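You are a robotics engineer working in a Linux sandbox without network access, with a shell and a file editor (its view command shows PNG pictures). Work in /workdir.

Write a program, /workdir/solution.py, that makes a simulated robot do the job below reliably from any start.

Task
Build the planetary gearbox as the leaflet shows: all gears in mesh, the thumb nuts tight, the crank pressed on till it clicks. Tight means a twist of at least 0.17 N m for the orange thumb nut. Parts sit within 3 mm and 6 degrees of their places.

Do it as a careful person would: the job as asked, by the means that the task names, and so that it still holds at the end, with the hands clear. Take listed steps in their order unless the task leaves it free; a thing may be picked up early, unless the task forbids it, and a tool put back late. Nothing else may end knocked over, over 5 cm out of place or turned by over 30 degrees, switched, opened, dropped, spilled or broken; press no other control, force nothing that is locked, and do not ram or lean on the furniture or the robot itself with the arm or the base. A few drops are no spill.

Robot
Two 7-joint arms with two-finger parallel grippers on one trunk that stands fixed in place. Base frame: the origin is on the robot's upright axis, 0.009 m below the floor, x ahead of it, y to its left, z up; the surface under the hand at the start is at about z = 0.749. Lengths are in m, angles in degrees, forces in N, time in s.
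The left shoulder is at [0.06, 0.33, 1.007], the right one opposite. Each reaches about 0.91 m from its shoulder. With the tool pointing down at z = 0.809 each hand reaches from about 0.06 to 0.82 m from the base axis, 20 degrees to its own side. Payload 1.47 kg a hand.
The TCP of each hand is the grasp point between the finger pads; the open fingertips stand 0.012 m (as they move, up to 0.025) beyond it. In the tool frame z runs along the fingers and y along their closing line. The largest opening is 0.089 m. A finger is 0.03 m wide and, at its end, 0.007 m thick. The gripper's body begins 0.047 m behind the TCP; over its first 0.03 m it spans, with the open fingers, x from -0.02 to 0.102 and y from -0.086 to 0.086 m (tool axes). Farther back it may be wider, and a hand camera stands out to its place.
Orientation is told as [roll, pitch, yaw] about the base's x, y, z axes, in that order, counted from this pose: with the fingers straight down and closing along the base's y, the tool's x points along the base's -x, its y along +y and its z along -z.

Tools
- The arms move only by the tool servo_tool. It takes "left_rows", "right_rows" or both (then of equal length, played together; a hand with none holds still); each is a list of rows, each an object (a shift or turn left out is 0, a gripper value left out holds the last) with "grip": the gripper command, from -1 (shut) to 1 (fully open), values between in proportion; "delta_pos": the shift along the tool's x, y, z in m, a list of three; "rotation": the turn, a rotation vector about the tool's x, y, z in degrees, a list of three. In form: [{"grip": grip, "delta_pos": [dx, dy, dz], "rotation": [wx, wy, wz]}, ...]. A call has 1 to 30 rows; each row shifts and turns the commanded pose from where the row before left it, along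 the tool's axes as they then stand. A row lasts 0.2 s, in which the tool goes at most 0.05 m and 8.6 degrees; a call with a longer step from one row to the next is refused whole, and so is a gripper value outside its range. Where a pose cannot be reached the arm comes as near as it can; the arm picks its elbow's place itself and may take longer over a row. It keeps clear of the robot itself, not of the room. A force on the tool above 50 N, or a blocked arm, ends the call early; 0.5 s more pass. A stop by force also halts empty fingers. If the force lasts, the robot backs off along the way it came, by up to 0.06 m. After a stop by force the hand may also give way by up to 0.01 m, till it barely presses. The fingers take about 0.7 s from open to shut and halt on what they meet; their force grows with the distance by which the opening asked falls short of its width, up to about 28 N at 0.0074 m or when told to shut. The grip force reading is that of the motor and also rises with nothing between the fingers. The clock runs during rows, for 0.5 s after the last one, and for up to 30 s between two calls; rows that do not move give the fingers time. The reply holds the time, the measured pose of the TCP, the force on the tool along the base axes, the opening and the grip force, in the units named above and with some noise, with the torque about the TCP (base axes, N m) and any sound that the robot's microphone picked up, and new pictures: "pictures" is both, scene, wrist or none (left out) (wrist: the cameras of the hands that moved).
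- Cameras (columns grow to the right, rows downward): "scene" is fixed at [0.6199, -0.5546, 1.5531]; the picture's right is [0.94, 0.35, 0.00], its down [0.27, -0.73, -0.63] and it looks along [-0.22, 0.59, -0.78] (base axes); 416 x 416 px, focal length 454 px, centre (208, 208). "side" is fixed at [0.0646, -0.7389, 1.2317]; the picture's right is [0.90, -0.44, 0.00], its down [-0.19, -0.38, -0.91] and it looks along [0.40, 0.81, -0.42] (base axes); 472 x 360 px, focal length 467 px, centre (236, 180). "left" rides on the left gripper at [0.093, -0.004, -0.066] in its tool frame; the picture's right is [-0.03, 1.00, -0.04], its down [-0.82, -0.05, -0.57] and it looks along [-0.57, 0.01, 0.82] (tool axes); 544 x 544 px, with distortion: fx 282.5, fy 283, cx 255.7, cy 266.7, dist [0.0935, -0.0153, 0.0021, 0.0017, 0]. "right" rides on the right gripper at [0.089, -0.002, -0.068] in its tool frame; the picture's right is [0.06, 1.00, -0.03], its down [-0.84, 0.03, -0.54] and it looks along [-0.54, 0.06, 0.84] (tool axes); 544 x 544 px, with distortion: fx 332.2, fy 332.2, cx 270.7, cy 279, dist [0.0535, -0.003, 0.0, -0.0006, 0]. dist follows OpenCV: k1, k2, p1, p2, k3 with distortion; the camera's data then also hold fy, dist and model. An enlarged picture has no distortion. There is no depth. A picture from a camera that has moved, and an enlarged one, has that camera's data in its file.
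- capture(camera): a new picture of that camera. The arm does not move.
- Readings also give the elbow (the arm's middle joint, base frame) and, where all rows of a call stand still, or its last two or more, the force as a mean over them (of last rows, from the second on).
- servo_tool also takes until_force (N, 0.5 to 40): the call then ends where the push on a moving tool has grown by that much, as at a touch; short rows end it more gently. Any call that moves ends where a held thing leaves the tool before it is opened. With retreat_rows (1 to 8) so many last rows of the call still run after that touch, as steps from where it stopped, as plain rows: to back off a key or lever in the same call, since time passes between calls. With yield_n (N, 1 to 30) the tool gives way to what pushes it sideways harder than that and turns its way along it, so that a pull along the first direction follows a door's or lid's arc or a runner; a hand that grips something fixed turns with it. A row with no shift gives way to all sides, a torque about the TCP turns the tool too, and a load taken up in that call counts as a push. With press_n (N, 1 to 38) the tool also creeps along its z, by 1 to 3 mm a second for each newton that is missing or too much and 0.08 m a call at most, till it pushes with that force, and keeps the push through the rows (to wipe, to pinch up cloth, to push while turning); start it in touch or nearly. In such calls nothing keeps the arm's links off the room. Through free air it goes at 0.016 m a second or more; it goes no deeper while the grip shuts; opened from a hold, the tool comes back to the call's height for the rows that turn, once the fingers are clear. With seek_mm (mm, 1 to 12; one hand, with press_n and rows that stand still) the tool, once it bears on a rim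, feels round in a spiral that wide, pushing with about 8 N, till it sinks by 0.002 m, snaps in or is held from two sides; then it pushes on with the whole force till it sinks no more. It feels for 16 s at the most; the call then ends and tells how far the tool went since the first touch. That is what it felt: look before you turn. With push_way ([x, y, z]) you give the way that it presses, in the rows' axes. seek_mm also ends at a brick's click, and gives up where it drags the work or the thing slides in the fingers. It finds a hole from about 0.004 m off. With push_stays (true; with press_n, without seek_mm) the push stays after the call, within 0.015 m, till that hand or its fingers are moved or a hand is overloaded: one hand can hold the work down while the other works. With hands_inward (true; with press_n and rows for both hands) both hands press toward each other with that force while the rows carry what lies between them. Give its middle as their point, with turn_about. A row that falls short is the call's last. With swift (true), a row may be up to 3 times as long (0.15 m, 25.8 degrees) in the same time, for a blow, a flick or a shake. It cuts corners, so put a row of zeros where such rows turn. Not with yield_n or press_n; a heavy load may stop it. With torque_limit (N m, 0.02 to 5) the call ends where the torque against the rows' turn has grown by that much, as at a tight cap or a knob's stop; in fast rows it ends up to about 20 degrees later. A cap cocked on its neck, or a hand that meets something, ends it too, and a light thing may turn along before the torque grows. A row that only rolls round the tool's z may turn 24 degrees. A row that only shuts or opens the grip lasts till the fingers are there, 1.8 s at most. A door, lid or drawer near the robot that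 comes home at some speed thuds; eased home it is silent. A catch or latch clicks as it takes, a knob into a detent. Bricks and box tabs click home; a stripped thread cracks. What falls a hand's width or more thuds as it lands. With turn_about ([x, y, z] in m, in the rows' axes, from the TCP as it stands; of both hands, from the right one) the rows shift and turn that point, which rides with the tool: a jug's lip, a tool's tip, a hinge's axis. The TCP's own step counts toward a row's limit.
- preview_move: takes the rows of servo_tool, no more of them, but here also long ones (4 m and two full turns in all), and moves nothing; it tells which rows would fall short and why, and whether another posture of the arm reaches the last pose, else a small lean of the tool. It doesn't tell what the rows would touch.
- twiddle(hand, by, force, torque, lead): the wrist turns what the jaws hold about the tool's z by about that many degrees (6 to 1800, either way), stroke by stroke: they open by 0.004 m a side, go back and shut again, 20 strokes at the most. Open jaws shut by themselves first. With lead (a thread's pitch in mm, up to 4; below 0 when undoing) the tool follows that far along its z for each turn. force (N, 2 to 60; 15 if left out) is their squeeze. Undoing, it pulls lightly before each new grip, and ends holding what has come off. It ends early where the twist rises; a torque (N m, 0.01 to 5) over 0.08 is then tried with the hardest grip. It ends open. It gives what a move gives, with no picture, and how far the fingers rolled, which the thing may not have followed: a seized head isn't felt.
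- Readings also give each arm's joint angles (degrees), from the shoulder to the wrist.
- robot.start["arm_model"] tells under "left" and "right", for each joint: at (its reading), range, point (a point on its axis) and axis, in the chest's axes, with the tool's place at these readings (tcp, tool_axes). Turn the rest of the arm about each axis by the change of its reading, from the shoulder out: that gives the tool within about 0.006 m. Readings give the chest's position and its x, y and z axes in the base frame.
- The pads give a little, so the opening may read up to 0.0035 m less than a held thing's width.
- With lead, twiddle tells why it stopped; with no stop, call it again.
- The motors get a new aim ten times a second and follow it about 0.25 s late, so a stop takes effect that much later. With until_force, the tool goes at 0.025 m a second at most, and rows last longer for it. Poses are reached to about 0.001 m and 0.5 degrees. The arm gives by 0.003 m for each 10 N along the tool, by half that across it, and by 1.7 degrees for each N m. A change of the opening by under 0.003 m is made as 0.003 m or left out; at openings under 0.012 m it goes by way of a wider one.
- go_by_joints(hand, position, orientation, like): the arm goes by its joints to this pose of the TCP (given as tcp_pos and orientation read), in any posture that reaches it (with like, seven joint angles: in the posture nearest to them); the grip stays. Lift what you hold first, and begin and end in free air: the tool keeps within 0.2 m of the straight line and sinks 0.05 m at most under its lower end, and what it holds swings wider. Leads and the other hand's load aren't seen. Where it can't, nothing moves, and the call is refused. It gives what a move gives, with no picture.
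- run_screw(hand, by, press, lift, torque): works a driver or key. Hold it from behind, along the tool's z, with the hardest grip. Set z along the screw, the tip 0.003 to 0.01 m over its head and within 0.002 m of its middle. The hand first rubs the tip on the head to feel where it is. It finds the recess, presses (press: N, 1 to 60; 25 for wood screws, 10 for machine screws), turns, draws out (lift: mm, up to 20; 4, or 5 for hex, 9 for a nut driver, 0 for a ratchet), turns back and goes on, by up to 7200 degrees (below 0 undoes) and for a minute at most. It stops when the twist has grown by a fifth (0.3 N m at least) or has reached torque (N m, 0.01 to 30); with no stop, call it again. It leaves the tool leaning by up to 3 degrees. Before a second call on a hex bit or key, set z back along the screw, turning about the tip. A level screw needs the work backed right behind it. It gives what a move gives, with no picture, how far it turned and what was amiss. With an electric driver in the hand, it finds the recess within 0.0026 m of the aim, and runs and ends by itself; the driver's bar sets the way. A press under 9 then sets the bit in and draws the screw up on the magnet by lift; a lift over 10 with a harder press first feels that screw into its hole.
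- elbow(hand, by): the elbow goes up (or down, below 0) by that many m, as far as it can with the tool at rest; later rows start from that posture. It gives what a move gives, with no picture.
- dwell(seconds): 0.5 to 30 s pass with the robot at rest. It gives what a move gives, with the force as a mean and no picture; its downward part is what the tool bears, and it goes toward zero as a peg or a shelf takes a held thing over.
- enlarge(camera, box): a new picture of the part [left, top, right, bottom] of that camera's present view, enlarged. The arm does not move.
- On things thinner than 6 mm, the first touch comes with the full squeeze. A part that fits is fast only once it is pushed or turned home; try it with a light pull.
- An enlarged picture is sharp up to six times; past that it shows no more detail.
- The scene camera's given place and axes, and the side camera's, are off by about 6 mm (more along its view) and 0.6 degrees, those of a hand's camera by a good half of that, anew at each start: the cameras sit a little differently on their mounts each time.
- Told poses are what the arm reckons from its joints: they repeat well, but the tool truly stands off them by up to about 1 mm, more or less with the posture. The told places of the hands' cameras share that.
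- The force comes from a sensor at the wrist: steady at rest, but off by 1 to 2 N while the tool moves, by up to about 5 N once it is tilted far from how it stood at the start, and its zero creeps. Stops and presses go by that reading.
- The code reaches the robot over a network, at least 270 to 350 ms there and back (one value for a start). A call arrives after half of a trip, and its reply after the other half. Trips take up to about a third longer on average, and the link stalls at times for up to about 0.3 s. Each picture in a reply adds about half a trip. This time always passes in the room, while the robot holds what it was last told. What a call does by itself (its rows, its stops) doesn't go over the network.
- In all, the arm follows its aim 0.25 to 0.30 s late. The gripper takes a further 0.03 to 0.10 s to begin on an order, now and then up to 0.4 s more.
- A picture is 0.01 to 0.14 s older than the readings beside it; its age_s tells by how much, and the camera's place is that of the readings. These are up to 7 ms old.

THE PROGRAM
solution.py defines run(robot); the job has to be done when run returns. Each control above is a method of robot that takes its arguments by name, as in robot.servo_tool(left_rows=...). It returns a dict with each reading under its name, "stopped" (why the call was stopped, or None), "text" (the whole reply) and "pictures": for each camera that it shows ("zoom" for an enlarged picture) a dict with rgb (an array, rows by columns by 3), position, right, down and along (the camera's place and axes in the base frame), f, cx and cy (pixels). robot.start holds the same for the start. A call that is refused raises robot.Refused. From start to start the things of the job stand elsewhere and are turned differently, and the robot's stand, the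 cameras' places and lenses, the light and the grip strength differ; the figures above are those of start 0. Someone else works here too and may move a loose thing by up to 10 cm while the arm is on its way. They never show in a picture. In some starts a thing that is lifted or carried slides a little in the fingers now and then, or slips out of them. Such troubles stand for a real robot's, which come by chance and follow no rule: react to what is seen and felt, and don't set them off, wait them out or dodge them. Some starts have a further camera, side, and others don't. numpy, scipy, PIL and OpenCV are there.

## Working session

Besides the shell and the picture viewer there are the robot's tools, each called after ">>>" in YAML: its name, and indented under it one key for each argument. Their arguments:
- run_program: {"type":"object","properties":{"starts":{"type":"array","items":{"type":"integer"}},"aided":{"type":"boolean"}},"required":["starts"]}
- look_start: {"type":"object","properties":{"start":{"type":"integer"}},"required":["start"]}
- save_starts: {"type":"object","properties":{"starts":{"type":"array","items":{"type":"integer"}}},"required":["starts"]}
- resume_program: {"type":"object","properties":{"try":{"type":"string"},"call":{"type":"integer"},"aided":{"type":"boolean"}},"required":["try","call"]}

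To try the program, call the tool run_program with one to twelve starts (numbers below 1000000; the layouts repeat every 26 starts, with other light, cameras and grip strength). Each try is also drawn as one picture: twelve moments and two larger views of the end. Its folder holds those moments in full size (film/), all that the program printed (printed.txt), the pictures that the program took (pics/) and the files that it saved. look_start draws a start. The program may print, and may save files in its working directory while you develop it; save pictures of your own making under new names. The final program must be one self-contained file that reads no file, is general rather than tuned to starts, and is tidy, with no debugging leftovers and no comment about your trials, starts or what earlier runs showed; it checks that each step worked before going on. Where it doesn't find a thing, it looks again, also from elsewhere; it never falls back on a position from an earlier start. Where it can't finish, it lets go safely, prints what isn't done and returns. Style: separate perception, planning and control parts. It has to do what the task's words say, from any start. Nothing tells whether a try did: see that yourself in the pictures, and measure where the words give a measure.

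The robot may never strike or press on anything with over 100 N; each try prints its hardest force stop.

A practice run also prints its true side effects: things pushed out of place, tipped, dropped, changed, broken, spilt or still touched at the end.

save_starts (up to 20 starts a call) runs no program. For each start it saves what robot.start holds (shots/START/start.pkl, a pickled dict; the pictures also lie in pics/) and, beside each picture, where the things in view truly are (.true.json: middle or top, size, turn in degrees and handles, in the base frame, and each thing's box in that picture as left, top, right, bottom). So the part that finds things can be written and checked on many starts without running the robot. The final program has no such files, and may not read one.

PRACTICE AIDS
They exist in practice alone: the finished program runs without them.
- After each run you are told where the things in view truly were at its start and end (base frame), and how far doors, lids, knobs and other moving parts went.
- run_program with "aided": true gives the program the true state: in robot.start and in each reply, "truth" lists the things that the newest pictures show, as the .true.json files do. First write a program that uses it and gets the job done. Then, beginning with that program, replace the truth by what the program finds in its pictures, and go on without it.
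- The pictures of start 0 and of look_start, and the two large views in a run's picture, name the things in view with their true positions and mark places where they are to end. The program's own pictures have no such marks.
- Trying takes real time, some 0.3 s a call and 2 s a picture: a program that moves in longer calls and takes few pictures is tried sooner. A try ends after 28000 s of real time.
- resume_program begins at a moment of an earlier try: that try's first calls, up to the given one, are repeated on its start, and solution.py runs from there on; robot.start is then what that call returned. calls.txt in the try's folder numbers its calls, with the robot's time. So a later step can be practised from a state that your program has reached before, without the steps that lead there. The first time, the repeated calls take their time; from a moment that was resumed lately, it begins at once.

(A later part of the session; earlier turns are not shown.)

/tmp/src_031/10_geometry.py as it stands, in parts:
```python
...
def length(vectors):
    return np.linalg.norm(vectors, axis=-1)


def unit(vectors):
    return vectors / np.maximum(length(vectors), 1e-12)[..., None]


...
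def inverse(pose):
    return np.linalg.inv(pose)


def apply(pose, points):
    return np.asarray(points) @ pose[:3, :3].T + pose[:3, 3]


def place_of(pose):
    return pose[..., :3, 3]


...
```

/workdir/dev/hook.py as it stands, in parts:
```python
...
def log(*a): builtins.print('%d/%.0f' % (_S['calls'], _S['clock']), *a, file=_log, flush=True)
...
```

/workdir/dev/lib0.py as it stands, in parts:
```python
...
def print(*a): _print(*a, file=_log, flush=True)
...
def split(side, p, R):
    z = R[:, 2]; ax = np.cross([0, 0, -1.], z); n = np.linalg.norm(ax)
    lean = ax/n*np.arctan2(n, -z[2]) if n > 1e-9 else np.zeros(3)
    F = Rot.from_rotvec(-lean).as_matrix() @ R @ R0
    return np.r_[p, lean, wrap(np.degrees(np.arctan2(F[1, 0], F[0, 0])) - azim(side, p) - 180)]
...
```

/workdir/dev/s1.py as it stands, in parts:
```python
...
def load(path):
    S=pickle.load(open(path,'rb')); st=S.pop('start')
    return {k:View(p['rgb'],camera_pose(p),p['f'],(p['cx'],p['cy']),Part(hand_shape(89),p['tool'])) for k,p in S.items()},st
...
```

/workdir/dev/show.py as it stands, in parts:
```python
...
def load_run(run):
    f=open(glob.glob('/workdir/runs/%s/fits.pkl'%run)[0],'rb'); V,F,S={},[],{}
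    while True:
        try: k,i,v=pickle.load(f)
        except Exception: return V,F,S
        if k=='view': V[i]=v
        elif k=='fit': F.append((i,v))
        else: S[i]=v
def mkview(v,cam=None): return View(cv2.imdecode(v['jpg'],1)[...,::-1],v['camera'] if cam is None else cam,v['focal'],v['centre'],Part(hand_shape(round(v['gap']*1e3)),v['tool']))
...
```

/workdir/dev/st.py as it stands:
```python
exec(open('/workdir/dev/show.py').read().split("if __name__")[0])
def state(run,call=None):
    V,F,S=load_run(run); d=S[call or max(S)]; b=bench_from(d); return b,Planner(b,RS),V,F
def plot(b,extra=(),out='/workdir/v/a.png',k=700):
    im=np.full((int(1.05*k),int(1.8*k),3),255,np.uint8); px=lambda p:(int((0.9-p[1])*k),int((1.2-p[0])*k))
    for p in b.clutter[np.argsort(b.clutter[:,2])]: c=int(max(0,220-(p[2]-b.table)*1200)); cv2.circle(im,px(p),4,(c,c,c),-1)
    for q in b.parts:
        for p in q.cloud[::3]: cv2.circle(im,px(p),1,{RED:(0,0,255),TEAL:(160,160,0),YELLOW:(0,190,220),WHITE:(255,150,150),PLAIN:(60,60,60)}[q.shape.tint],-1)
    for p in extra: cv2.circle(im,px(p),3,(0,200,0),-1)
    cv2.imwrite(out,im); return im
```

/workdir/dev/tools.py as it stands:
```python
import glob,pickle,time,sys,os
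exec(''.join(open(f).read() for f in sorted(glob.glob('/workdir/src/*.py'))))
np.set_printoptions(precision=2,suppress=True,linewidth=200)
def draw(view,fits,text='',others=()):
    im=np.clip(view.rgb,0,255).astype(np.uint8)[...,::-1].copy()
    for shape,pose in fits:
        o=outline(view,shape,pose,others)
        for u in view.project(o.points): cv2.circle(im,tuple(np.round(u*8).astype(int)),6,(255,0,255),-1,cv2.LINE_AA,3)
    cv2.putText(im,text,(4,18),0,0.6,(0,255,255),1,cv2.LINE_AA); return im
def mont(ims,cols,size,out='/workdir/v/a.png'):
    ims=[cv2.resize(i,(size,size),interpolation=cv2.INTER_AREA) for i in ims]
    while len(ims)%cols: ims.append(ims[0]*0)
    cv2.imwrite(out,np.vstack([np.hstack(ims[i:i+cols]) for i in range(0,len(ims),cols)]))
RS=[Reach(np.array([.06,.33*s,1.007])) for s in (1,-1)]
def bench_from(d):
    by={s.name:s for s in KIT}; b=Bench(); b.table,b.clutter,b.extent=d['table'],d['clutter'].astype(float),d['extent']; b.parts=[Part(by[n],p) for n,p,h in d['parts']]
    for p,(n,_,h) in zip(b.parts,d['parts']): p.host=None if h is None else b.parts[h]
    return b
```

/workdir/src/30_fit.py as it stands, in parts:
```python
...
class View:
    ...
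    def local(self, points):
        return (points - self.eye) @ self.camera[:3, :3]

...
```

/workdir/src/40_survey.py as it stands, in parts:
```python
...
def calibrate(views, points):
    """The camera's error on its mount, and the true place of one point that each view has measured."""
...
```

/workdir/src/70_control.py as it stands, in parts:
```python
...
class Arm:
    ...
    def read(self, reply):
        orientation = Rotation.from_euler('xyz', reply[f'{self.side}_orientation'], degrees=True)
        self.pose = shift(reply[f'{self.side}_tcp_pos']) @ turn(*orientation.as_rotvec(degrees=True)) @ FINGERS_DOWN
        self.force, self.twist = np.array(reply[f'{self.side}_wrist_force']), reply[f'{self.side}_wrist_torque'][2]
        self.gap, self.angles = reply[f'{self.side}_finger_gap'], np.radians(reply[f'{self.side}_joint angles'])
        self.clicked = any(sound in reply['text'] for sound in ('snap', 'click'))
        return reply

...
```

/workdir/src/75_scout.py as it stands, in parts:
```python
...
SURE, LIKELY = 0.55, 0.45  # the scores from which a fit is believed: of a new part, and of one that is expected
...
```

View /workdir/v/a.png

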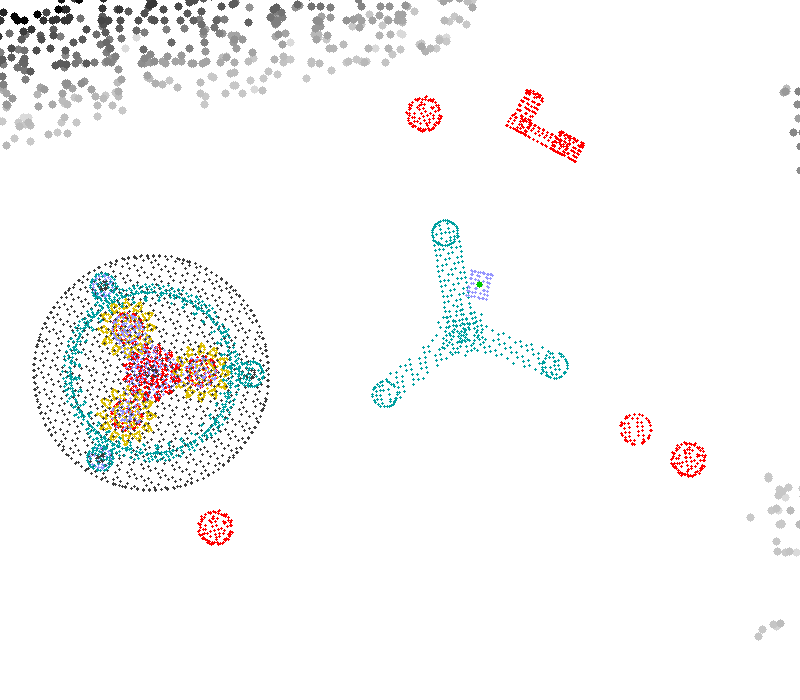

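```bash
cd /workdir && for a in "17 503 510" "8 386 392" "8 400 406" "10 444 451" "6 304 311"; do set -- $a; echo "== $1"; W=190 dev/L 034_$1 $2 $3 | grep -v " fit "; done
```

```text
== 17
504 r 1 [406.3 -310.8 107.1] [0.2 0.2 -93.2] F [0.1 0.7 -0.5] g35.5
505 r 3 [411.1 -252.7 48.2] [0.1 0.2 -93.1] F [-0.2 0.7 -0.5] g35.5
506 r 5 uf4 [411.6 -253.6 26.9] [0.1 0.2 -93.2] F [0.2 0.8 -0.4] g35.5
507 r 1 [411.9 -253.5 27.3] [0.2 0.2 -93.2] F [0.4 0.8 -0.4] g22.0
507 FIND_LOAD [0. 0. 0. 0.5 0.5 4.]
508 INSERT seat:bearing[470.5 73.6 60.1] -10.4046
509 r 11 [469.7 73.8 137.7] [0.3 0.2 -100.6] F [0.6 0.5 -0.7] g0.0 @11: the held thing left the tool
509 SETBACK the bearing has left the fingers
509 SEARCH
509 SEARCH_GEARBOX
509 LOOK_ROUND [0.5 0.1 0.8] 0.1150 ((-110, 0), (0, 20), (0, 0), (110, 0))
510 r 20 [488.7 38.6 216.] [-0.1 0.1 114.5] F [0.4 0.7 -0.5] g0.0
== 8
386 l 1 [543.6 246.6 111.2] [0. -0.1 174.1] F [0.2 -1.2 0.] g28.5
387 l 3 [600.4 244. 57.1] [0.1 -0.2 174.1] F [0.4 -0.9 -0.1] g28.5
388 l 6 uf4 [601.2 244.3 29.3] [0.1 -0.1 174.] F [0.8 -0.7 0.5] g28.5
389 l 1 [601.3 243.8 29.5] [-0.1 0. 174.1] F [0.4 -1. 0.2] g14.7
389 FIND_LOAD [0. 0. 0. 0.5 0.5 4.]
390 INSERT seat:spacer[527.6 -61.1 38.2] -3.0741
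391 l 11 [567.1 107.7 98.5] [0. 0.1 175.2] F [0.5 -0.6 -0.3] g0.0 @7: the held thing left the tool
391 SETBACK the spacer has left the fingers
391 SEARCH
391 LOOK_ROUND [0.6 0.1 0.7] 0.1500 ((110, 0), (0, 0), (0, 20), (-110, 0))
392 l 13 [576. 187.1 251.4] [-0.3 -0.2 -93.3] F [0.1 -0.8 -0.5] g0.0
== 8
400 l 1 [452.4 271.5 111.3] [0.1 -0.2 178.6] F [0.4 -0.9 0.6] g28.8
401 l 3 [509.4 273.1 58.2] [0.1 -0.3 178.6] F [0.5 -1. 0.5] g28.8
402 l 6 uf4 [509.2 272.5 29.7] [0.1 -0.2 178.6] F [0.3 -0.8 0.3] g28.8
403 l 1 [509.2 272.6 29.9] [0.1 -0.2 178.6] F [0.4 -0.9 0.4] g14.7
403 FIND_LOAD [0. 0. 0. 0.5 0.5 4.]
404 INSERT seat:spacer[527.6 -61.1 38.2] -3.0741
405 l 11 [518.1 123.6 99.6] [0. -0.2 175.2] F [0.2 -0.8 -0.2] g0.0 @7: the held thing left the tool
405 SETBACK the spacer has left the fingers
405 SEARCH
405 LOOK_ROUND [0.5 0.1 0.7] 0.1500 ((140, 20), (50, 0), (-50, 0), (-140, 0)
406 l 14 [522.2 112.5 264.2] [0.1 19.8 -84.2] F [0.3 -1.5 -0.3] g0.0
== 10
445 r 1 [699.7 -229.2 87.2] [-0.1 20. -143.9] F [-0.1 0.4 -0.1] g28.9
446 r 4 [766. -180.1 58.8] [-0.1 15.1 -144.3] F [-0.3 0.1 0.2] g28.9
447 r 6 uf4 [766.7 -181.5 32.1] [-0.1 15.1 -144.3] F [0.1 0. 0.] g28.9
448 r 1 [766.7 -181.6 32.3] [-0.1 15.1 -144.3] F [0.1 0. 0.2] g14.8
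448 FIND_LOAD [0. 0. 0. 0.5 0.5 4.]
449 SET_DOWN
450 r 9 [650.3 -139.5 70.] [-0.2 14.9 -145.7] F [-0.2 0.1 -0.4] g0.0 @5: the held thing left the tool
450 SETBACK the spacer has left the fingers
450 SEARCH
450 LOOK_ROUND [0.7 -0.1 0.7] 0.1500 ((120, 0), (0, 0), (-120, 0))
451 r 15 [587.5 -81. 251.6] [0. -0.1 -42.1] F [0.4 -0.3 -0.2] g0.0
== 6
305 l 1 [557.7 304.7 108.7] [0.1 0.1 -133.2] F [0.6 -0.2 0.4] g31.6
306 l 3 [583.2 338.4 65.3] [0.1 0. -133.2] F [0.6 -0.6 0.3] g31.6
307 l 5 uf4 [583.1 338.4 43.] [0.1 0. -133.2] F [0.7 -0.3 0.5] g31.6
308 l 1 [582.9 338.4 43.2] [0.1 0.1 -132.7] F [0.7 -0.2 0.4] g17.2
308 FIND_LOAD [0. 0. 0. 0.5 0.5 4.]
309 INSERT seat:planet gear[653.8 40.5 26.1] -5.8232
310 l 9 [616.4 196.6 101.9] [-0.1 0.1 -138.1] F [0.8 -0.5 0.3] g0.0 @5: the held thing left the tool
310 SETBACK the planet gear has left the fingers
310 SEARCH
310 LOOK_ROUND [0.6 0.2 0.7] 0.1500 ((110, 0), (0, 0), (0, 20), (-110, 0))
311 l 8 [610.8 281. 248.4] [0.1 0. -83.4] F [0.7 -0.5 0.3] g0.0
```

```bash
cd /workdir && cat dev/show.py | head -40; python3 - <<'E'
import json,glob,re
for d in sorted(glob.glob('/workdir/runs/034*'),key=lambda d:int(d.split('start')[1])):
    n=d.split('start')[1]
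    T=json.load(open(f'/workdir/shots/{n}/pics/000_scene.true.json'))
    T=T if isinstance(T,list) else T.get('things',T)
    if n=='3': print(T[:2])
    for l in open(d+'/log.txt'):
        if ' CAL ' in l: print(n,l.strip())
E
```

```text
"""show.py RUN id id ... : overlays of the best fit per shape"""
exec(open('/workdir/dev/tools.py').read())
BY={s.name:s for s in KIT}
def load_run(run):
    f=open(glob.glob('/workdir/runs/%s/fits.pkl'%run)[0],'rb'); V,F,S={},[],{}
    while True:
        try: k,i,v=pickle.load(f)
        except Exception: return V,F,S
        if k=='view': V[i]=v
        elif k=='fit': F.append((i,v))
        else: S[i]=v
def mkview(v,cam=None): return View(cv2.imdecode(v['jpg'],1)[...,::-1],v['camera'] if cam is None else cam,v['focal'],v['centre'],Part(hand_shape(round(v['gap']*1e3)),v['tool']))
def oth(f): return [Part(BY[n],p) for n,p in f['others']]
def picture(V,F,i,tag=''):
    fs=[(f,f['cameras'][ids.index(i)]) for ids,f in F if i in ids]
    fs=[x for x in fs if x[0]['score']>.45] or sorted(fs,key=lambda x:x[0]['score'])[-1:]
    v=mkview(V[i]); im=cv2.imdecode(V[i]['jpg'],1)
    for f,c in fs:
        v.camera=c
        for u in v.project(outline(v,BY[f['shape']],f['pose'],oth(f),1.5).points): cv2.circle(im,tuple(np.round(u*8).astype(int)),5,(255,0,255),-1,cv2.LINE_AA,3)
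    return cv2.putText(im,tag+'%d '%i+' '.join('%s%.0f'%(f['shape'][:3],f['score']*100) for f,c in fs),(4,20),0,.7,(0,255,255),2,cv2.LINE_AA)
if __name__=='__main__':
    ims=[]
    for a in sys.argv[1:]:
        if 'start' in a: V,F,S=load_run(a); continue
        lo,hi=(a.split('-')*2)[:2]; ims+=[picture(V,F,i) for i in V if int(lo)<=i<=int(hi)]
    c=min(len(ims),3 if len(ims)<=6 else 4 if len(ims)<=12 else 6); mont(ims,c,min(544,1560//c))
[{'name': 'gearbox base', 'centre': [0.475, -0.028, 0.784], 'size': [0.168, 0.168, 0.075], 'yaw': 79.0, 'tilt': 0, 'foot_top_z': [0.746, 0.821], 'box': [173, 214, 238, 275]}, {'name': 'red bearing', 'centre': [0.33, -0.247, 0.75], 'size': [0.022, 0.022, 0.007], 'yaw': 168.0, 'tilt': 0, 'foot_top_z': [0.746, 0.753], 'box': [103, 282, 113, 292]}]
3 85/115 CAL 8 [-1.1 -0.5 -0.8] [-0.19, -0.18, -0.31] [291.92, 21.52, 746.35] scatter 0.70
3 103/149 CAL 8 [-6.9 -2.7 -6. ] [-0.05, 0.37, -0.11] [290.78, 22.01, 746.77] scatter 1.54
4 92/128 CAL 8 [-1.7  2.  -0.3] [-0.15, 0.59, -0.24] [474.54, -225.18, 742.82] scatter 0.80
4 109/162 CAL 8 [ 1.3 -1.4 -5.3] [-0.04, -0.27, 0.18] [310.0, -119.26, 742.5] scatter 0.82
6 94/120 CAL 8 [-2.4 -1.7  1.2] [0.14, 0.06, 0.12] [505.68, -130.01, 743.46] scatter 0.68
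6 111/152 CAL 8 [-2.   0.3 -0.8] [-0.29, -0.05, 0.02] [492.26, 102.99, 743.31] scatter 0.68
8 87/124 CAL 8 [ 0.6  0.5 -2.4] [-0.23, 0.05, -0.67] [351.66, 136.9, 747.44] scatter 0.59
8 105/162 CAL 8 [2.1 0.8 0.1] [-0.27, -0.02, 0.02] [596.26, 114.22, 747.62] scatter 0.73
9 85/116 CAL 8 [-0.5  2.9  0.5] [0.12, -0.09, -0.04] [443.98, -4.32, 739.78] scatter 0.61
9 103/150 CAL 8 [-0.5 -1.   0.8] [0.22, 0.27, -0.27] [444.38, -4.19, 739.6] scatter 0.64
10 86/112 CAL 8 [-6.3  0.4  0.6] [-0.28, 0.15, -0.28] [419.82, 105.27, 733.35] scatter 1.24
10 104/146 CAL 8 [-2.7 -1.1 -5.7] [0.03, 0.2, 0.02] [455.7, 202.12, 733.28] scatter 0.76
11 101/121 CAL 8 [-2.3  1.3  5.3] [0.04, -0.53, 0.24] [334.56, -89.15, 746.03] scatter 0.45
11 118/154 CAL 8 [-2.3 -1.   5.8] [0.34, 0.04, -0.07] [334.32, -89.34, 746.75] scatter 0.74
12 94/128 CAL 8 [ 1.3 -3.2  4.7] [-0.3, -0.34, -0.17] [428.8, 7.95, 746.34] scatter 2.04
12 112/164 CAL 8 [-2.   0.9  0.7] [-0.07, 0.06, 0.15] [427.82, 8.52, 747.7] scatter 0.66
13 91/128 CAL 8 [ 0.1 -1.3  3.7] [0.25, 0.14, -0.04] [441.22, 49.18, 737.45] scatter 0.60
13 109/161 CAL 8 [0.2 0.5 3.9] [-0.31, -0.36, -0.36] [514.74, 221.37, 737.41] scatter 0.53
14 86/114 CAL 8 [-2.5 -1.5 -2.1] [-0.51, 0.21, -0.02] [438.72, -193.02, 745.87] scatter 0.74
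14 103/146 CAL 8 [-1.6  1.1 -1.8] [0.23, 0.33, 0.15] [430.36, 88.21, 746.38] scatter 0.76
15 80/106 CAL 7 [-0.8  1.7 -3.4] [-0.02, 0.17, -0.29] [624.96, -198.46, 738.9] scatter 0.94
15 97/138 CAL 8 [0.8 0.6 0.8] [-0.33, 0.01, -0.5] [383.42, 170.11, 739.5] scatter 0.73
17 82/112 CAL 8 [-4.1 -0.9  2.2] [0.09, 0.17, 0.09] [309.0, 71.67, 735.99] scatter 1.47
17 100/145 CAL 8 [ 0.3 -1.4 -7.1] [-0.11, -0.26, 0.24] [471.35, 211.19, 736.07] scatter 0.77
```

```bash
cd /workdir && cat > dev/c1.py <<'E'
exec(open('/workdir/dev/st.py').read())
import json
np.set_printoptions(precision=1,suppress=True,linewidth=220)
def cal_sets(run):
    V,F,S=load_run(run); ends=[int(l.split('/')[0]) for l in open('/workdir/runs/%s/log.txt'%run) if ' CAL ' in l]
    for e in ends:
        fs=[(ids[0],f) for ids,f in F if e-17<ids[0]<=e and f['shape']=='bearing' and f['score']>SURE and V[ids[0]]['side']==V[e]['side'] and V[ids[0]]['tool'][2,3]<1.05]
        fs=list({i:(i,f) for i,f in fs}.values())
        yield [mkview(V[i]) for i,f in fs],[place_of(f['pose']) for i,f in fs],[i for i,f in fs],[f['score'] for i,f in fs]
if __name__=='__main__':
  for n in (3,4,6,8,9,10,11,12,13,14,15,17):
    T=json.load(open(f'/workdir/shots/{n}/pics/000_scene.true.json')); tz=np.mean([t['foot_top_z'][0] for t in T if 'bearing' in t['name']]+[t['foot_top_z'][1]-.007 for t in T if 'bearing' in t['name']]+[t['centre'][2]-.0035 for t in T if 'bearing' in t['name']])
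    for views,pts,ids,sc in cal_sets('034_start%d'%n):
        e,p,s=calibrate(views,pts)
        off=np.array([apply(inverse(v.camera@e),p)-v.local(q) for v,q in zip(views,pts)]); d=unit(np.array([v.local(q) for v,q in zip(views,pts)])); dep=(off*d).sum(1); lat=length(off-d*dep[:,None])
        print(n,ids[0],'dz %.1f s%.2f'%((p[2]-tz)*1e3,s),'lat',lat*1e3,'depth',dep*1e3)
E
python3 dev/c1.py
```

```text
Traceback (most recent call last):
  File "/workdir/dev/c1.py", line 12, in <module>
    T=json.load(open(f'/workdir/shots/{n}/pics/000_scene.true.json')); tz=np.mean([t['foot_top_z'][0] for t in T if 'bearing' in t['name']]+[t['foot_top_z'][1]-.007 for t in T if 'bearing' in t['name']]+[t['centre'][2]-.0035 for t in T if 'bearing' in t['name']])
                                                                                                                                 ~^^^^^^^^
TypeError: string indices must be integers, not 'str'
```

```bash
cd /workdir && sed -i "s/000_scene.true.json'));/000_scene.true.json'))['things'];/" dev/c1.py && python3 dev/c1.py
```

```text
3 71 dz 0.2 s0.70 lat [0.1 0.1 0.1 0.1 0.1 0.3 0.1 0.3] depth [-0.3 -1.6 -0.  -1.6 -0.5 -0.1 -0.2  0.2]
3 89 dz 0.6 s1.54 lat [0.1 0.1 0.6 0.  0.9 0.  0.1 0.2] depth [-0.5 -0.1 -2.2 -1.3 -0.2 -0.4  0.3 -0.6]
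4 77 dz -0.3 s0.80 lat [0.2 0.1 0.1 0.4 0.1 0.1 0.1] depth [-1.2 -0.3 -1.4 -0.5  0.1 -0.3 -0.2]
4 95 dz -0.7 s0.82 lat [0.  0.2 0.1 0.1 0.2 0.2 0.2 0.1] depth [-0.5  0.5 -2.4 -1.4 -0.1 -1.1 -0.9 -0.5]
6 80 dz -0.4 s0.68 lat [0.  0.2 0.1 0.1 0.  0.1 0.1 0.4] depth [-0.1 -0.4 -0.7 -0.7 -0.9 -0.2 -0.5  0.3]
6 97 dz -0.5 s0.68 lat [0.3 0.2 0.1 0.1 0.  0.2 0.2 0.1] depth [-0.1 -0.2 -0.8 -0.8 -0.8 -0.9 -0.5 -0.4]
8 72 dz -0.7 s0.54 lat [0.2 0.1 0.1 0.1 0.1 0.1 0.1] depth [-1.   0.4 -0.7 -0.1 -0.6 -0.2 -0.3]
8 91 dz -0.5 s0.73 lat [0.2 0.1 0.2 0.1 0.1 0.3 0.2 0.1] depth [-0.9 -0.7 -0.  -1.3 -0.1 -0.2  0.4 -0.6]
9 70 dz 0.0 s0.49 lat [0.1 0.1 0.1 0.1 0.1 0.1 0.1] depth [-1.  -0.2 -1.  -0.3 -0.  -1.2  0.2]
9 89 dz -0.2 s0.64 lat [0.1 0.  0.3 0.  0.1 0.  0.2 0. ] depth [ 0.6 -0.5 -1.4  1.4 -0.1 -0.6 -0.3 -0. ]
10 72 dz 0.2 s1.24 lat [0.1 0.3 0.1 0.2 0.1 0.2 0.1 0.2] depth [-0.3 -5.9 -0.3 -1.8  0.3 -0.9 -0.  -0.6]
10 90 dz 0.1 s0.76 lat [0.2 0.1 0.2 0.  0.2 0.3 0.1 0.3] depth [-0.6 -0.3 -0.  -1.1  0.1 -0.3 -0.2 -0.1]
11 87 dz -0.8 s0.45 lat [0.1 0.1 0.1 0.  0.1 0.  0.1 0.1] depth [ 0.2 -0.1  0.3 -1.  -0.1 -0.6  0.1  0.1]
11 104 dz -0.1 s0.74 lat [0.2 0.1 0.2 0.1 0.1 0.2 0.3 0.1] depth [-0.2  0.2 -1.3 -1.   0.4 -0.  -1.5 -0. ]
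12 78 dz -1.5 s2.13 lat [0.1 1.3 0.1 0.3 0.7 0.3 0.1] depth [-1.4 -0.8 -1.   0.2  0.4 -1.1 -0.3]
12 98 dz -0.1 s0.66 lat [0.1 0.  0.  0.1 0.1 0.3 0.1 0. ] depth [-0.3  0.1 -0.2 -1.3 -0.  -0.2 -2.  -0.2]
13 76 dz 0.3 s0.59 lat [0.1 0.  0.1 0.1 0.3 0.1 0.1] depth [-0.5 -0.5 -0.9 -0.1 -0.5 -0.5  0.1]
13 95 dz 0.2 s0.53 lat [0.2 0.1 0.  0.1 0.1 0.1 0.1 0.2] depth [-0.4 -0.4 -0.3 -1.2 -0.1 -0.7  0.1 -0.4]
14 72 dz 0.0 s0.74 lat [0.1 0.2 0.1 0.2 0.1 0.1 0.1 0.2] depth [-0.4 -1.7 -1.1 -1.4 -1.1 -0.7  1.1 -0.2]
14 89 dz 0.5 s0.76 lat [0.3 0.1 0.  0.  0.1 0.4 0.2 0.1] depth [ 0.  -0.6 -0.7 -0.7  0.6  0.  -0.4 -0.3]
15 68 dz -1.3 s0.94 lat [0.1 0.1 0.4 0.  0.2 0.1 0.3] depth [-0.3 -0.8 -1.7 -1.8 -0.2  0.3 -0.1]
15 83 dz -0.7 s0.73 lat [0.1 0.2 0.2 0.1 0.3 0.  0.2 0.2] depth [-0.6 -0.4 -0.2 -1.6 -0.4 -0.8 -0.5 -0.5]
17 67 dz -0.2 s1.50 lat [0.4 0.  0.1 0.1 0.2 0.3 0.1] depth [-6.8 -0.6 -1.5 -0.6  0.1 -0.3 -0.2]
17 86 dz -0.1 s0.77 lat [0.1 0.1 0.  0.2 0.1 0.3 0.1 0.2] depth [-0.6 -0.6 -2.4 -1.9 -0.5 -0.4 -0.  -0.2]
```

```bash
cd /workdir && dev/J 034_12 76 94; W=150 dev/L 034_12 76 94 " fit "; python3 dev/show.py 034_start12 77-94
```

```text
77 r 9 [384 23 117] [ -0 0 157] J -5 16 55 123 -18 49 83
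79 r 10 [414 -8 106] [ 0 25 -137] J -28 6 66 146 -25 7 19
81 r 4 [453 27 205] [ 0 0 -137] J -12 24 63 103 -23 67 16
83 r 3 [445 19 118] [ 0 -20 -137] J 6 43 50 87 -28 86 19
85 r 10 [410 69 111] [ 0 0 -72] J -10 41 69 109 -44 62 -29
87 r 9 [478 0 118] [ 0 -0 -7] J -24 51 79 107 -54 70 -99
88 r 29 [ 526 -302 372] [ -0 0 -165] J -87 13 100 93 -13 89 -1
89 r 2 [ 530 -329 372] [ -0 0 -179] J -89 11 97 92 -10 89 8
90 go_by r 0 [ 619 -330 373] [ -0 0 -179] J -1 20 1 67 0 94 0
91 r 24 [478 1 116] [-0 0 -7] J 12 21 29 110 -13 52 -125
93 r 3 [377 14 108] [-0 -0 -7] J 14 10 34 126 -8 46 -119
76 fit bearing (428.8 7.2 4.2 y-4.5 t0.0) d [-0.4 0.8 6.4] dy-0.0 s0.99
78 fit bearing (429.4 7.9 3.5 y0.3 t0.0) d [0.2 1.5 5.6] dy-0.0 s0.99
80 fit bearing (426.7 8.0 3.6 y-10.3 t0.0) d [-2.5 1.6 5.7] dy-0.0 s1.00
82 fit bearing (430.1 8.2 3.4 y-8.6 t0.0) d [0.9 1.8 5.6] dy-0.0 s0.98
84 fit bearing (431.1 9.6 4.3 y-11.9 t0.0) d [1.9 3.2 6.5] dy0.0 s0.99
86 fit bearing (429.1 9.0 4.9 y-7.9 t0.0) d [-0.1 2.6 7.] dy0.0 s1.00
92 fit bearing (427.8 8.2 3.7 y-9.8 t0.0) d [-1.4 1.8 5.9] dy-0.0 s1.00
94 fit bearing (428.0 8.0 4.1 y-7.5 t0.0) d [-1.2 1.6 6.2] dy-0.0 s0.98
```

View /workdir/v/a.png

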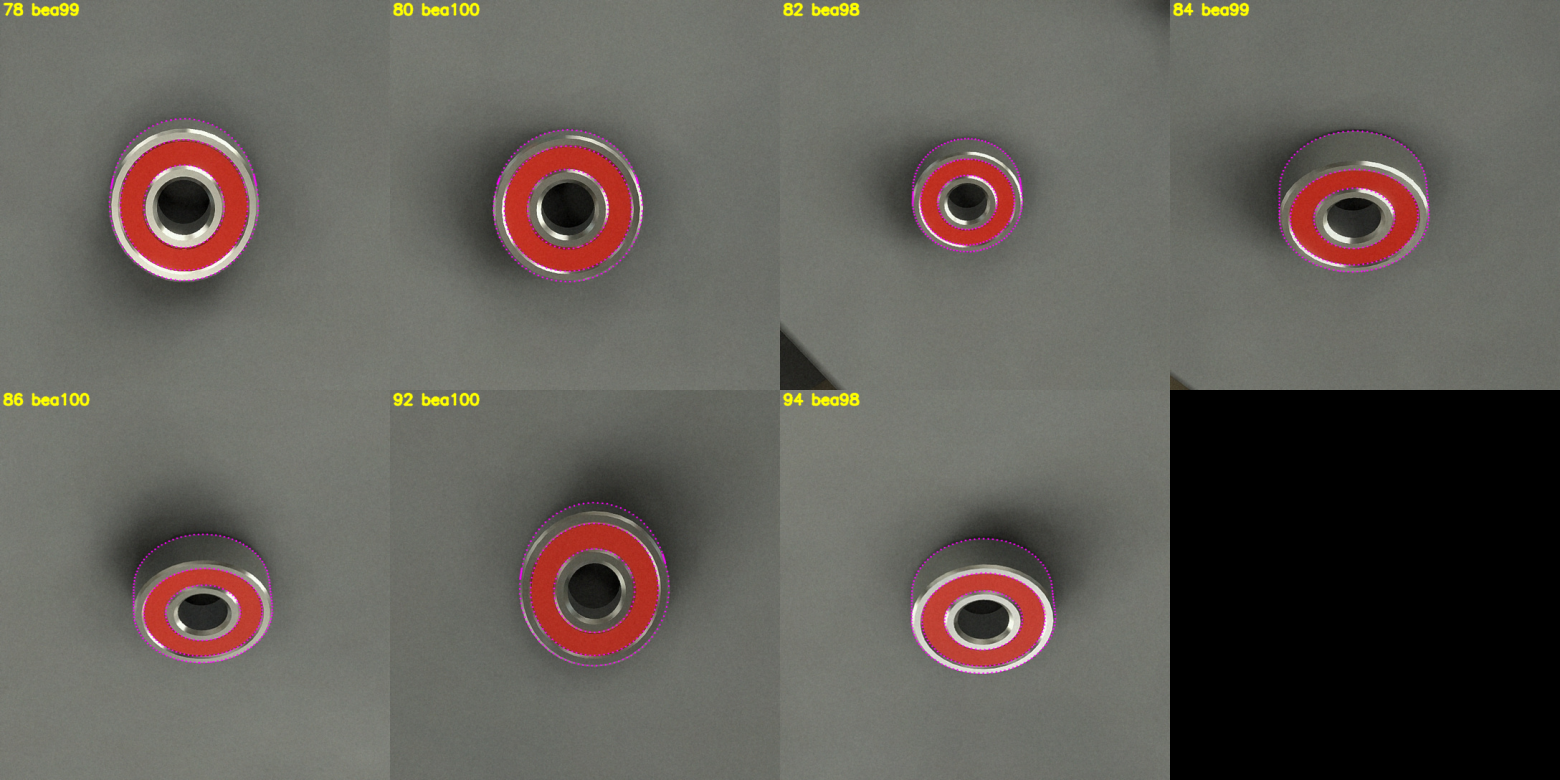

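```bash
cd /workdir && W=175 dev/L 034_12 113 260 | grep -vE "FIND_|PLACE|INSPECT|LET_GO" | awk 'NR<=110'
```

```text
113 l 23 [623.9 -31.2 191.5] [0.1 -0.1 100.2] F [-0.2 -0.4 -0.1] g88.8
115 fit gearbox base (612.5 -4.1 -0.0 y99.8 t0.0) d [-1.5 1.3 -0.] dy-0.4 s0.73
116 l 1 [623.6 -31.2 191.2] [0. -0.1 100.3] F [-0.2 -0.4 -0.2] g21.6
117 l 3 [612.4 -4.8 115.] [-0.1 0. 99.8] F [0. -0.5 -0.1] g21.6
118 l 15 uf4 [612.9 -4.9 44.8] [-0.1 0. 99.8] F [0. -0.5 -0.2] g21.6
119 l 1 [612.9 -4.9 45.] [-0.1 0.1 99.8] F [0.5 -2.1 -0.3] g7.6
120 fit gearbox base (612.1 -3.7 -0.3 y99.4 t0.2) d [-0.7 0.4 -0.2] dy-0.4 s0.68
120 fit gearbox base (611.5 -3.2 -0.3 y100.3 t0.4) d [-0. -0.4 -0.2] dy0.5 s0.75
120 fit gearbox base (611.8 -2.1 -0.6 y99.6 t0.4) d [0.5 -0.9 2.4] dy-0.2 s0.43
120 fit gearbox base (611.7 -2.7 0.4 y100.2 t5.5) d [0.2 0.1 0.2] dy0.4 s0.39
120 SET_DOWN
121 l 6 [604. -10.1 74.9] [0. 0.2 80.7] F [-0.3 -0.3 -4.2] g7.6
122 l 13 uf3 [604.3 -10.1 45.1] [0. 0.2 80.8] F [-0.4 -0.2 -2.4] g7.6
123 l 1 [604.8 -10.3 44.8] [-0.1 0.2 80.5] F [-0.1 -0.5 -0.1] g14.1
124 CHECKPOINT 124 seat 0 wall 189
124 FETCH seat:bearing[604.4 -9. 14.3]
124 PICK bearing(480.7 267.6 -0.0 y-3.7 t0.0) T(L c2.7 open36 goal(604.4 -9.0 14.3 y-9.6 t0.0)) (480.7 267.6 -0.0 y-3.7 t0.0)
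125 l 13 [434.4 303.9 103.7] [0.2 0.3 146.1] F [0. -0.5 -0.2] g14.1
126 fit bearing (480.7 267.9 -0.0 y-9.0 t0.0) d [0. 0.3 -0.] dy0.0 s0.99
127 l 1 [434.5 303.9 103.5] [0.2 0.2 146.5] F [-0.1 -0.5 0.] g35.9
128 l 3 [480.9 267.8 46.5] [0.2 0.1 146.5] F [0.2 -0.2 0.1] g35.9
129 l 5 uf4 [480.8 268.1 26.1] [0.2 0.1 146.5] F [-0.2 -0.5 0.1] g35.9
130 l 1 [480.9 268.2 26.3] [0.2 0.2 146.5] F [-0.2 -0.4 0.1] g21.6
131 fit bearing (480.8 267.8 0.2 y-5.7 t0.2) d [-0.2 -0.2 0.2] dy0.0 s0.94
131 INSERT seat:bearing[604.4 -9. 14.3] -9.5980
132 l 10 [604.6 -8.8 121.1] [-0.2 0.4 142.7] F [0.5 -0.2 -0.1] g21.6
133 fit bearing (604.3 -9.4 94.9 y-10.0 t0.3) d [-0.7 -0.7 -0.1] dy-0.0 s0.96
134 fit gearbox base (603.7 -8.6 -0.1 y80.6 t0.0) d [-0.7 0.4 -0.1] dy0.2 s0.47
135 fit pin (604.3 -9.1 26.0 y-0.0 t0.0) d [0.6 -0.5 0.] dy-0.0 s0.89
136 l 12 uf5 [604. -9.2 69.6] [0.2 0.1 143.1] F [-0.3 -0.6 0.] g21.6
137 l 27 uf2.2 [604.1 -9.4 64.3] [0.2 0.1 143.1] F [0.1 -0.8 0.1] g21.6 @7: TOUCH
138 l 23 uf2.2 [604.1 -9.4 64.3] [0.2 0.1 143.1] F [-0.1 -0.7 0.3] g21.6 @3: TOUCH
138 SUNK 24.2
139 l 1 [604.1 -9.4 64.2] [0.2 0.1 143.1] F [-0.2 -0.6 -0.1] g28.8
139 PRESS_HOME bearing(604.5 -9.5 38.5 y-9.4 t0.1) seat:bearing[604.3 -9.1 14.3] (604.5 -9.5 65.3 y-39.6 t0.0)
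140 l 2 [604.6 -9.2 74.8] [0.2 0. 140.5] F [-0.2 -0.4 -0.2] g28.8
141 l 2 [604.3 -9.2 74.3] [0.2 0. 140.5] F [-0.3 -0.4 -0.2] g15.5
142 l 21 uf2.2 [604.3 -9.2 69.9] [0.2 0. 140.5] F [0. -0.7 0.4] g15.5 @5: TOUCH
143 l 1 [604.3 -9.2 69.8] [0.1 0.2 140.6] F [-0.9 0.3 5.] g15.5
144 l 1 [604.3 -9.8 69.2] [-0.4 0.4 140.1] F [-1.2 0. 8.8] g15.5
145 l 1 [604.7 -9.2 67.8] [0.1 0.3 140.6] F [-0.5 -0.1 11.3] g15.5
146 l 1 [604.6 -9.5 67.6] [-0.2 0.2 140.2] F [-1.8 1. 16.8] g16.0
147 l 1 [604.4 -9.7 67.1] [-0.3 0.4 140.3] F [-2.7 1.9 20.] g16.0
148 l 1 [604.6 -9.6 65.6] [-0.1 0.4 140.3] F [-0.9 0.7 22.9] g16.4
149 l 1 [604.2 -9.4 62.1] [0.1 0.5 140.4] F [1.7 -1.4 21.9] g16.4
150 l 1 [604.7 -9.7 57.6] [0.1 -0.2 140.4] F [-0.1 0.2 22.4] g16.4
151 l 1 [604.9 -9.6 53.9] [0.2 -0.1 140.4] F [0.2 -0.6 22.4] g16.0
152 l 1 [604.4 -9.6 50.] [0.2 0. 140.4] F [1. -0.8 22.3] g16.4
153 l 1 [604.6 -9.8 45.6] [-0.3 0.1 140.5] F [-0.4 -0.3 22.5] g16.0
154 l 1 [604.7 -9.6 45.6] [-0.1 0.1 140.5] F [-2.6 1.4 26.5] g16.4
155 l 5 [604.2 -9.3 57.4] [0.1 -0.1 140.5] F [-0.2 -0.3 -0.1] g15.5
157 l 4 [560.4 32.5 118.8] [0.1 0. 140.6] F [-0.1 -0.4 0.2] g15.5
158 fit [156, 158] bearing (604.4 -9.5 14.6 y-0.8 t0.3) d [0.2 -0.2 0.3] dy0.0 s1.00
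158 SEATED bearing [0.1 -0.3 0.3] t0.3
159 CHECKPOINT 159 seat 1 wall 242
159 FETCH seat:planet carrier[604.4 -9.5 15.3]
159 PICK planet carrier(707.1 122.5 0.0 y115.6 t0.0) T(L c1.3 open34 goal(604.4 -9.5 15.3 y80.6 t0.0)) (707.1 122.5 0.0 y115.6 t0.0)
160 l 7 [701.7 145.9 98.1] [0.1 -0.1 115.5] F [-0.2 -0.5 -0.6] g15.5
161 fit planet carrier (707.4 122.6 0.0 y115.6 t0.0) d [0.2 0.1 0.] dy-0.0 s1.00
162 l 1 [701.6 145.5 98.6] [0.1 -0.1 115.5] F [-0.1 -0.3 -0.1] g33.6
163 l 2 [693.2 152.1 59.4] [0. -0.1 115.5] F [-0.1 -0.1 -0.1] g33.6
164 l 7 uf4 [693.3 152. 27.4] [0. -0.1 115.5] F [-0.2 -0.1 0.4] g33.6
165 l 1 [692.9 152.2 26.9] [0.1 -0.1 115.5] F [-0.4 -0.3 0.1] g0.0
166 l 1 [692.9 152.2 26.9] [0.1 -0.1 115.5] F [-0.4 -0.3 0.1] g34.0
167 l 2 [692.9 152. 42.3] [0.1 -0.1 115.5] F [-0.1 -0.3 -0.2] g34.0
167 SETBACK the planet carrier is not between the fingers as planned
167 SEARCH
167 LOOK_ROUND [0.7 0.1 0.7] 0.1500 ((110, 0), (0, 0), (0, 20), (-110, 0))
168 l 25 [672.8 193.9 250.3] [0.2 -0.2 -67.6] F [0. -0.2 -0.2] g34.0
171 fit planet carrier (792.3 349.0 -0.9 y89.3 t0.0) d [6.3 15. -0.9] dy-30.7 s0.09
171 fit planet carrier (788.0 347.8 17.9 y89.5 t2.2) d [2. 13.8 -1.] dy-30.5 s0.08
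172 fit planet carrier (1115.8 -29.8 -1.4 y90.1 t0.0) d [-3.2 -24.8 -1.4] dy-29.9 s0.13
172 fit planet carrier (1101.3 -10.2 16.5 y74.4 t1.3) d [-17.7 -5.2 -2.4] dy-45.6 s0.15
173 fit planet carrier (767.4 105.0 -0.6 y111.6 t0.0) d [0.9 -1. -0.6] dy-8.4 s0.96
173 fit planet carrier (767.3 105.1 9.1 y111.6 t0.2) d [0.8 -0.9 -9.8] dy-8.4 s0.77
173 SEARCH_ALL_OVER
173 SEARCH
173 LOOK_ROUND [0.6 -0. 0.7] 0.1500 ((120, 0), (0, 0), (-120, 0))
173 SEARCH_ALL_OVER
173 FETCH seat:planet carrier[604.4 -9.5 15.3]
173 SHIFT_PART planet carrier(767.4 105.0 -0.6 y111.6 t0.0) T(L c3.1 open34 goal(710.0 130.0 0.0 y111.6 t0.0))
173 PICK planet carrier(767.4 105.0 -0.6 y111.6 t0.0) T(L c3.1 open34 goal(710.0 130.0 0.0 y111.6 t0.0)) (710.0 130.0 0.0 y111.6 t0.0)
174 l 17 [715.8 116.8 84.1] [-0.1 20. 171.5] F [0.1 -0.2 -0.2] g34.0
175 fit planet carrier (767.1 105.0 -0.4 y111.6 t0.0) d [-0.3 0.1 0.2] dy0.0 s0.99
176 l 4 [799.1 100.6 58.2] [0.1 25. 171.7] F [0.1 -0.4 -0.2] g34.0
177 l 6 uf4 [798.8 100.6 31.] [0.1 25. 171.7] F [0. -0.4 0.1] g34.0
178 l 1 [798.8 100.5 31.2] [0.1 25. 171.7] F [0.1 -0.5 0.3] g19.9
179 fit planet carrier (766.7 105.3 -0.3 y111.0 t0.6) d [-0.4 0.2 0.] dy-0.6 s0.92
179 SET_DOWN
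180 l 4 [741.9 125. 61.8] [0.7 24.8 172.4] F [-0.2 -0.5 -0.3] g19.9
181 l 13 uf3 [741.8 125.4 31.3] [0.6 24.7 172.4] F [0. -0.5 1.] g19.9
182 l 1 [741.8 125.4 31.2] [0.6 25.2 172.3] F [0.1 -0.2 0.1] g26.9
182 PICK planet carrier(709.7 130.1 0.0 y111.5 t0.0) T(L c1.3 open34 goal(604.4 -9.5 15.3 y80.6 t0.0)) (709.7 130.1 0.0 y111.5 t0.0)
183 l 10 [691.7 114.3 98.3] [0.2 0.1 -128.5] F [-0.2 -0.4 0.1] g26.9
184 fit planet carrier (710.4 129.9 0.0 y111.8 t0.0) d [0.7 -0.2 0.] dy0.3 s0.98
185 l 1 [691.3 114.9 98.7] [0.2 0. -128.7] F [0. -0.4 0.] g34.0
186 l 2 [689.8 104.1 59.] [0.2 0. -128.2] F [-0.1 -0.4 0.1] g34.0
187 l 7 uf4 [689.3 104.3 26.5] [0.1 0. -128.2] F [-0.1 -0.4 0.1] g34.0
188 l 1 [689.9 104.3 27.7] [0.2 0.1 -128.2] F [-0.2 -0.2 0.4] g19.9
189 fit planet carrier (710.3 129.9 0.1 y111.7 t0.1) d [-0. -0.2 -0.] dy-0.1 s0.95
189 INSERT seat:planet carrier[604.4 -9.5 15.3] 80.6043
190 l 9 [573.3 -21.2 122.8] [0. 0.1 -159.4] F [0.1 -0.1 -0.2] g19.9
191 fit planet carrier (604.4 -9.2 95.2 y80.6 t0.1) d [0.3 0.3 -0.1] dy0.1 s0.98
192 fit gearbox base (603.3 -8.7 -0.1 y80.6 t0.0) d [-1.1 0.8 -0.1] dy-0.0 s0.47
193 fit pin (604.2 -9.1 26.0 y0.0 t0.0) d [0.9 -0.4 0.] dy0.0 s0.94
194 l 11 uf5 [573.4 -21.1 71.3] [0.1 0.1 -159.3] F [-0.1 -0.2 -0.3] g19.9
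195 l 26 uf2.2 [573.9 -20.7 42.5] [0.1 0.1 -159.3] F [-0.2 -0.3 0.4] g19.9 @26: TOUCH
195 SUNK -0.4
196 l 1 [573.9 -20.7 42.4] [0. 0.1 -159.3] F [0.1 -0.5 0.] g26.9
198 l 3 [579.5 -13.6 114.2] [0.1 0.1 -159.3] F [-0.4 -0.5 -0.4] g26.9
```

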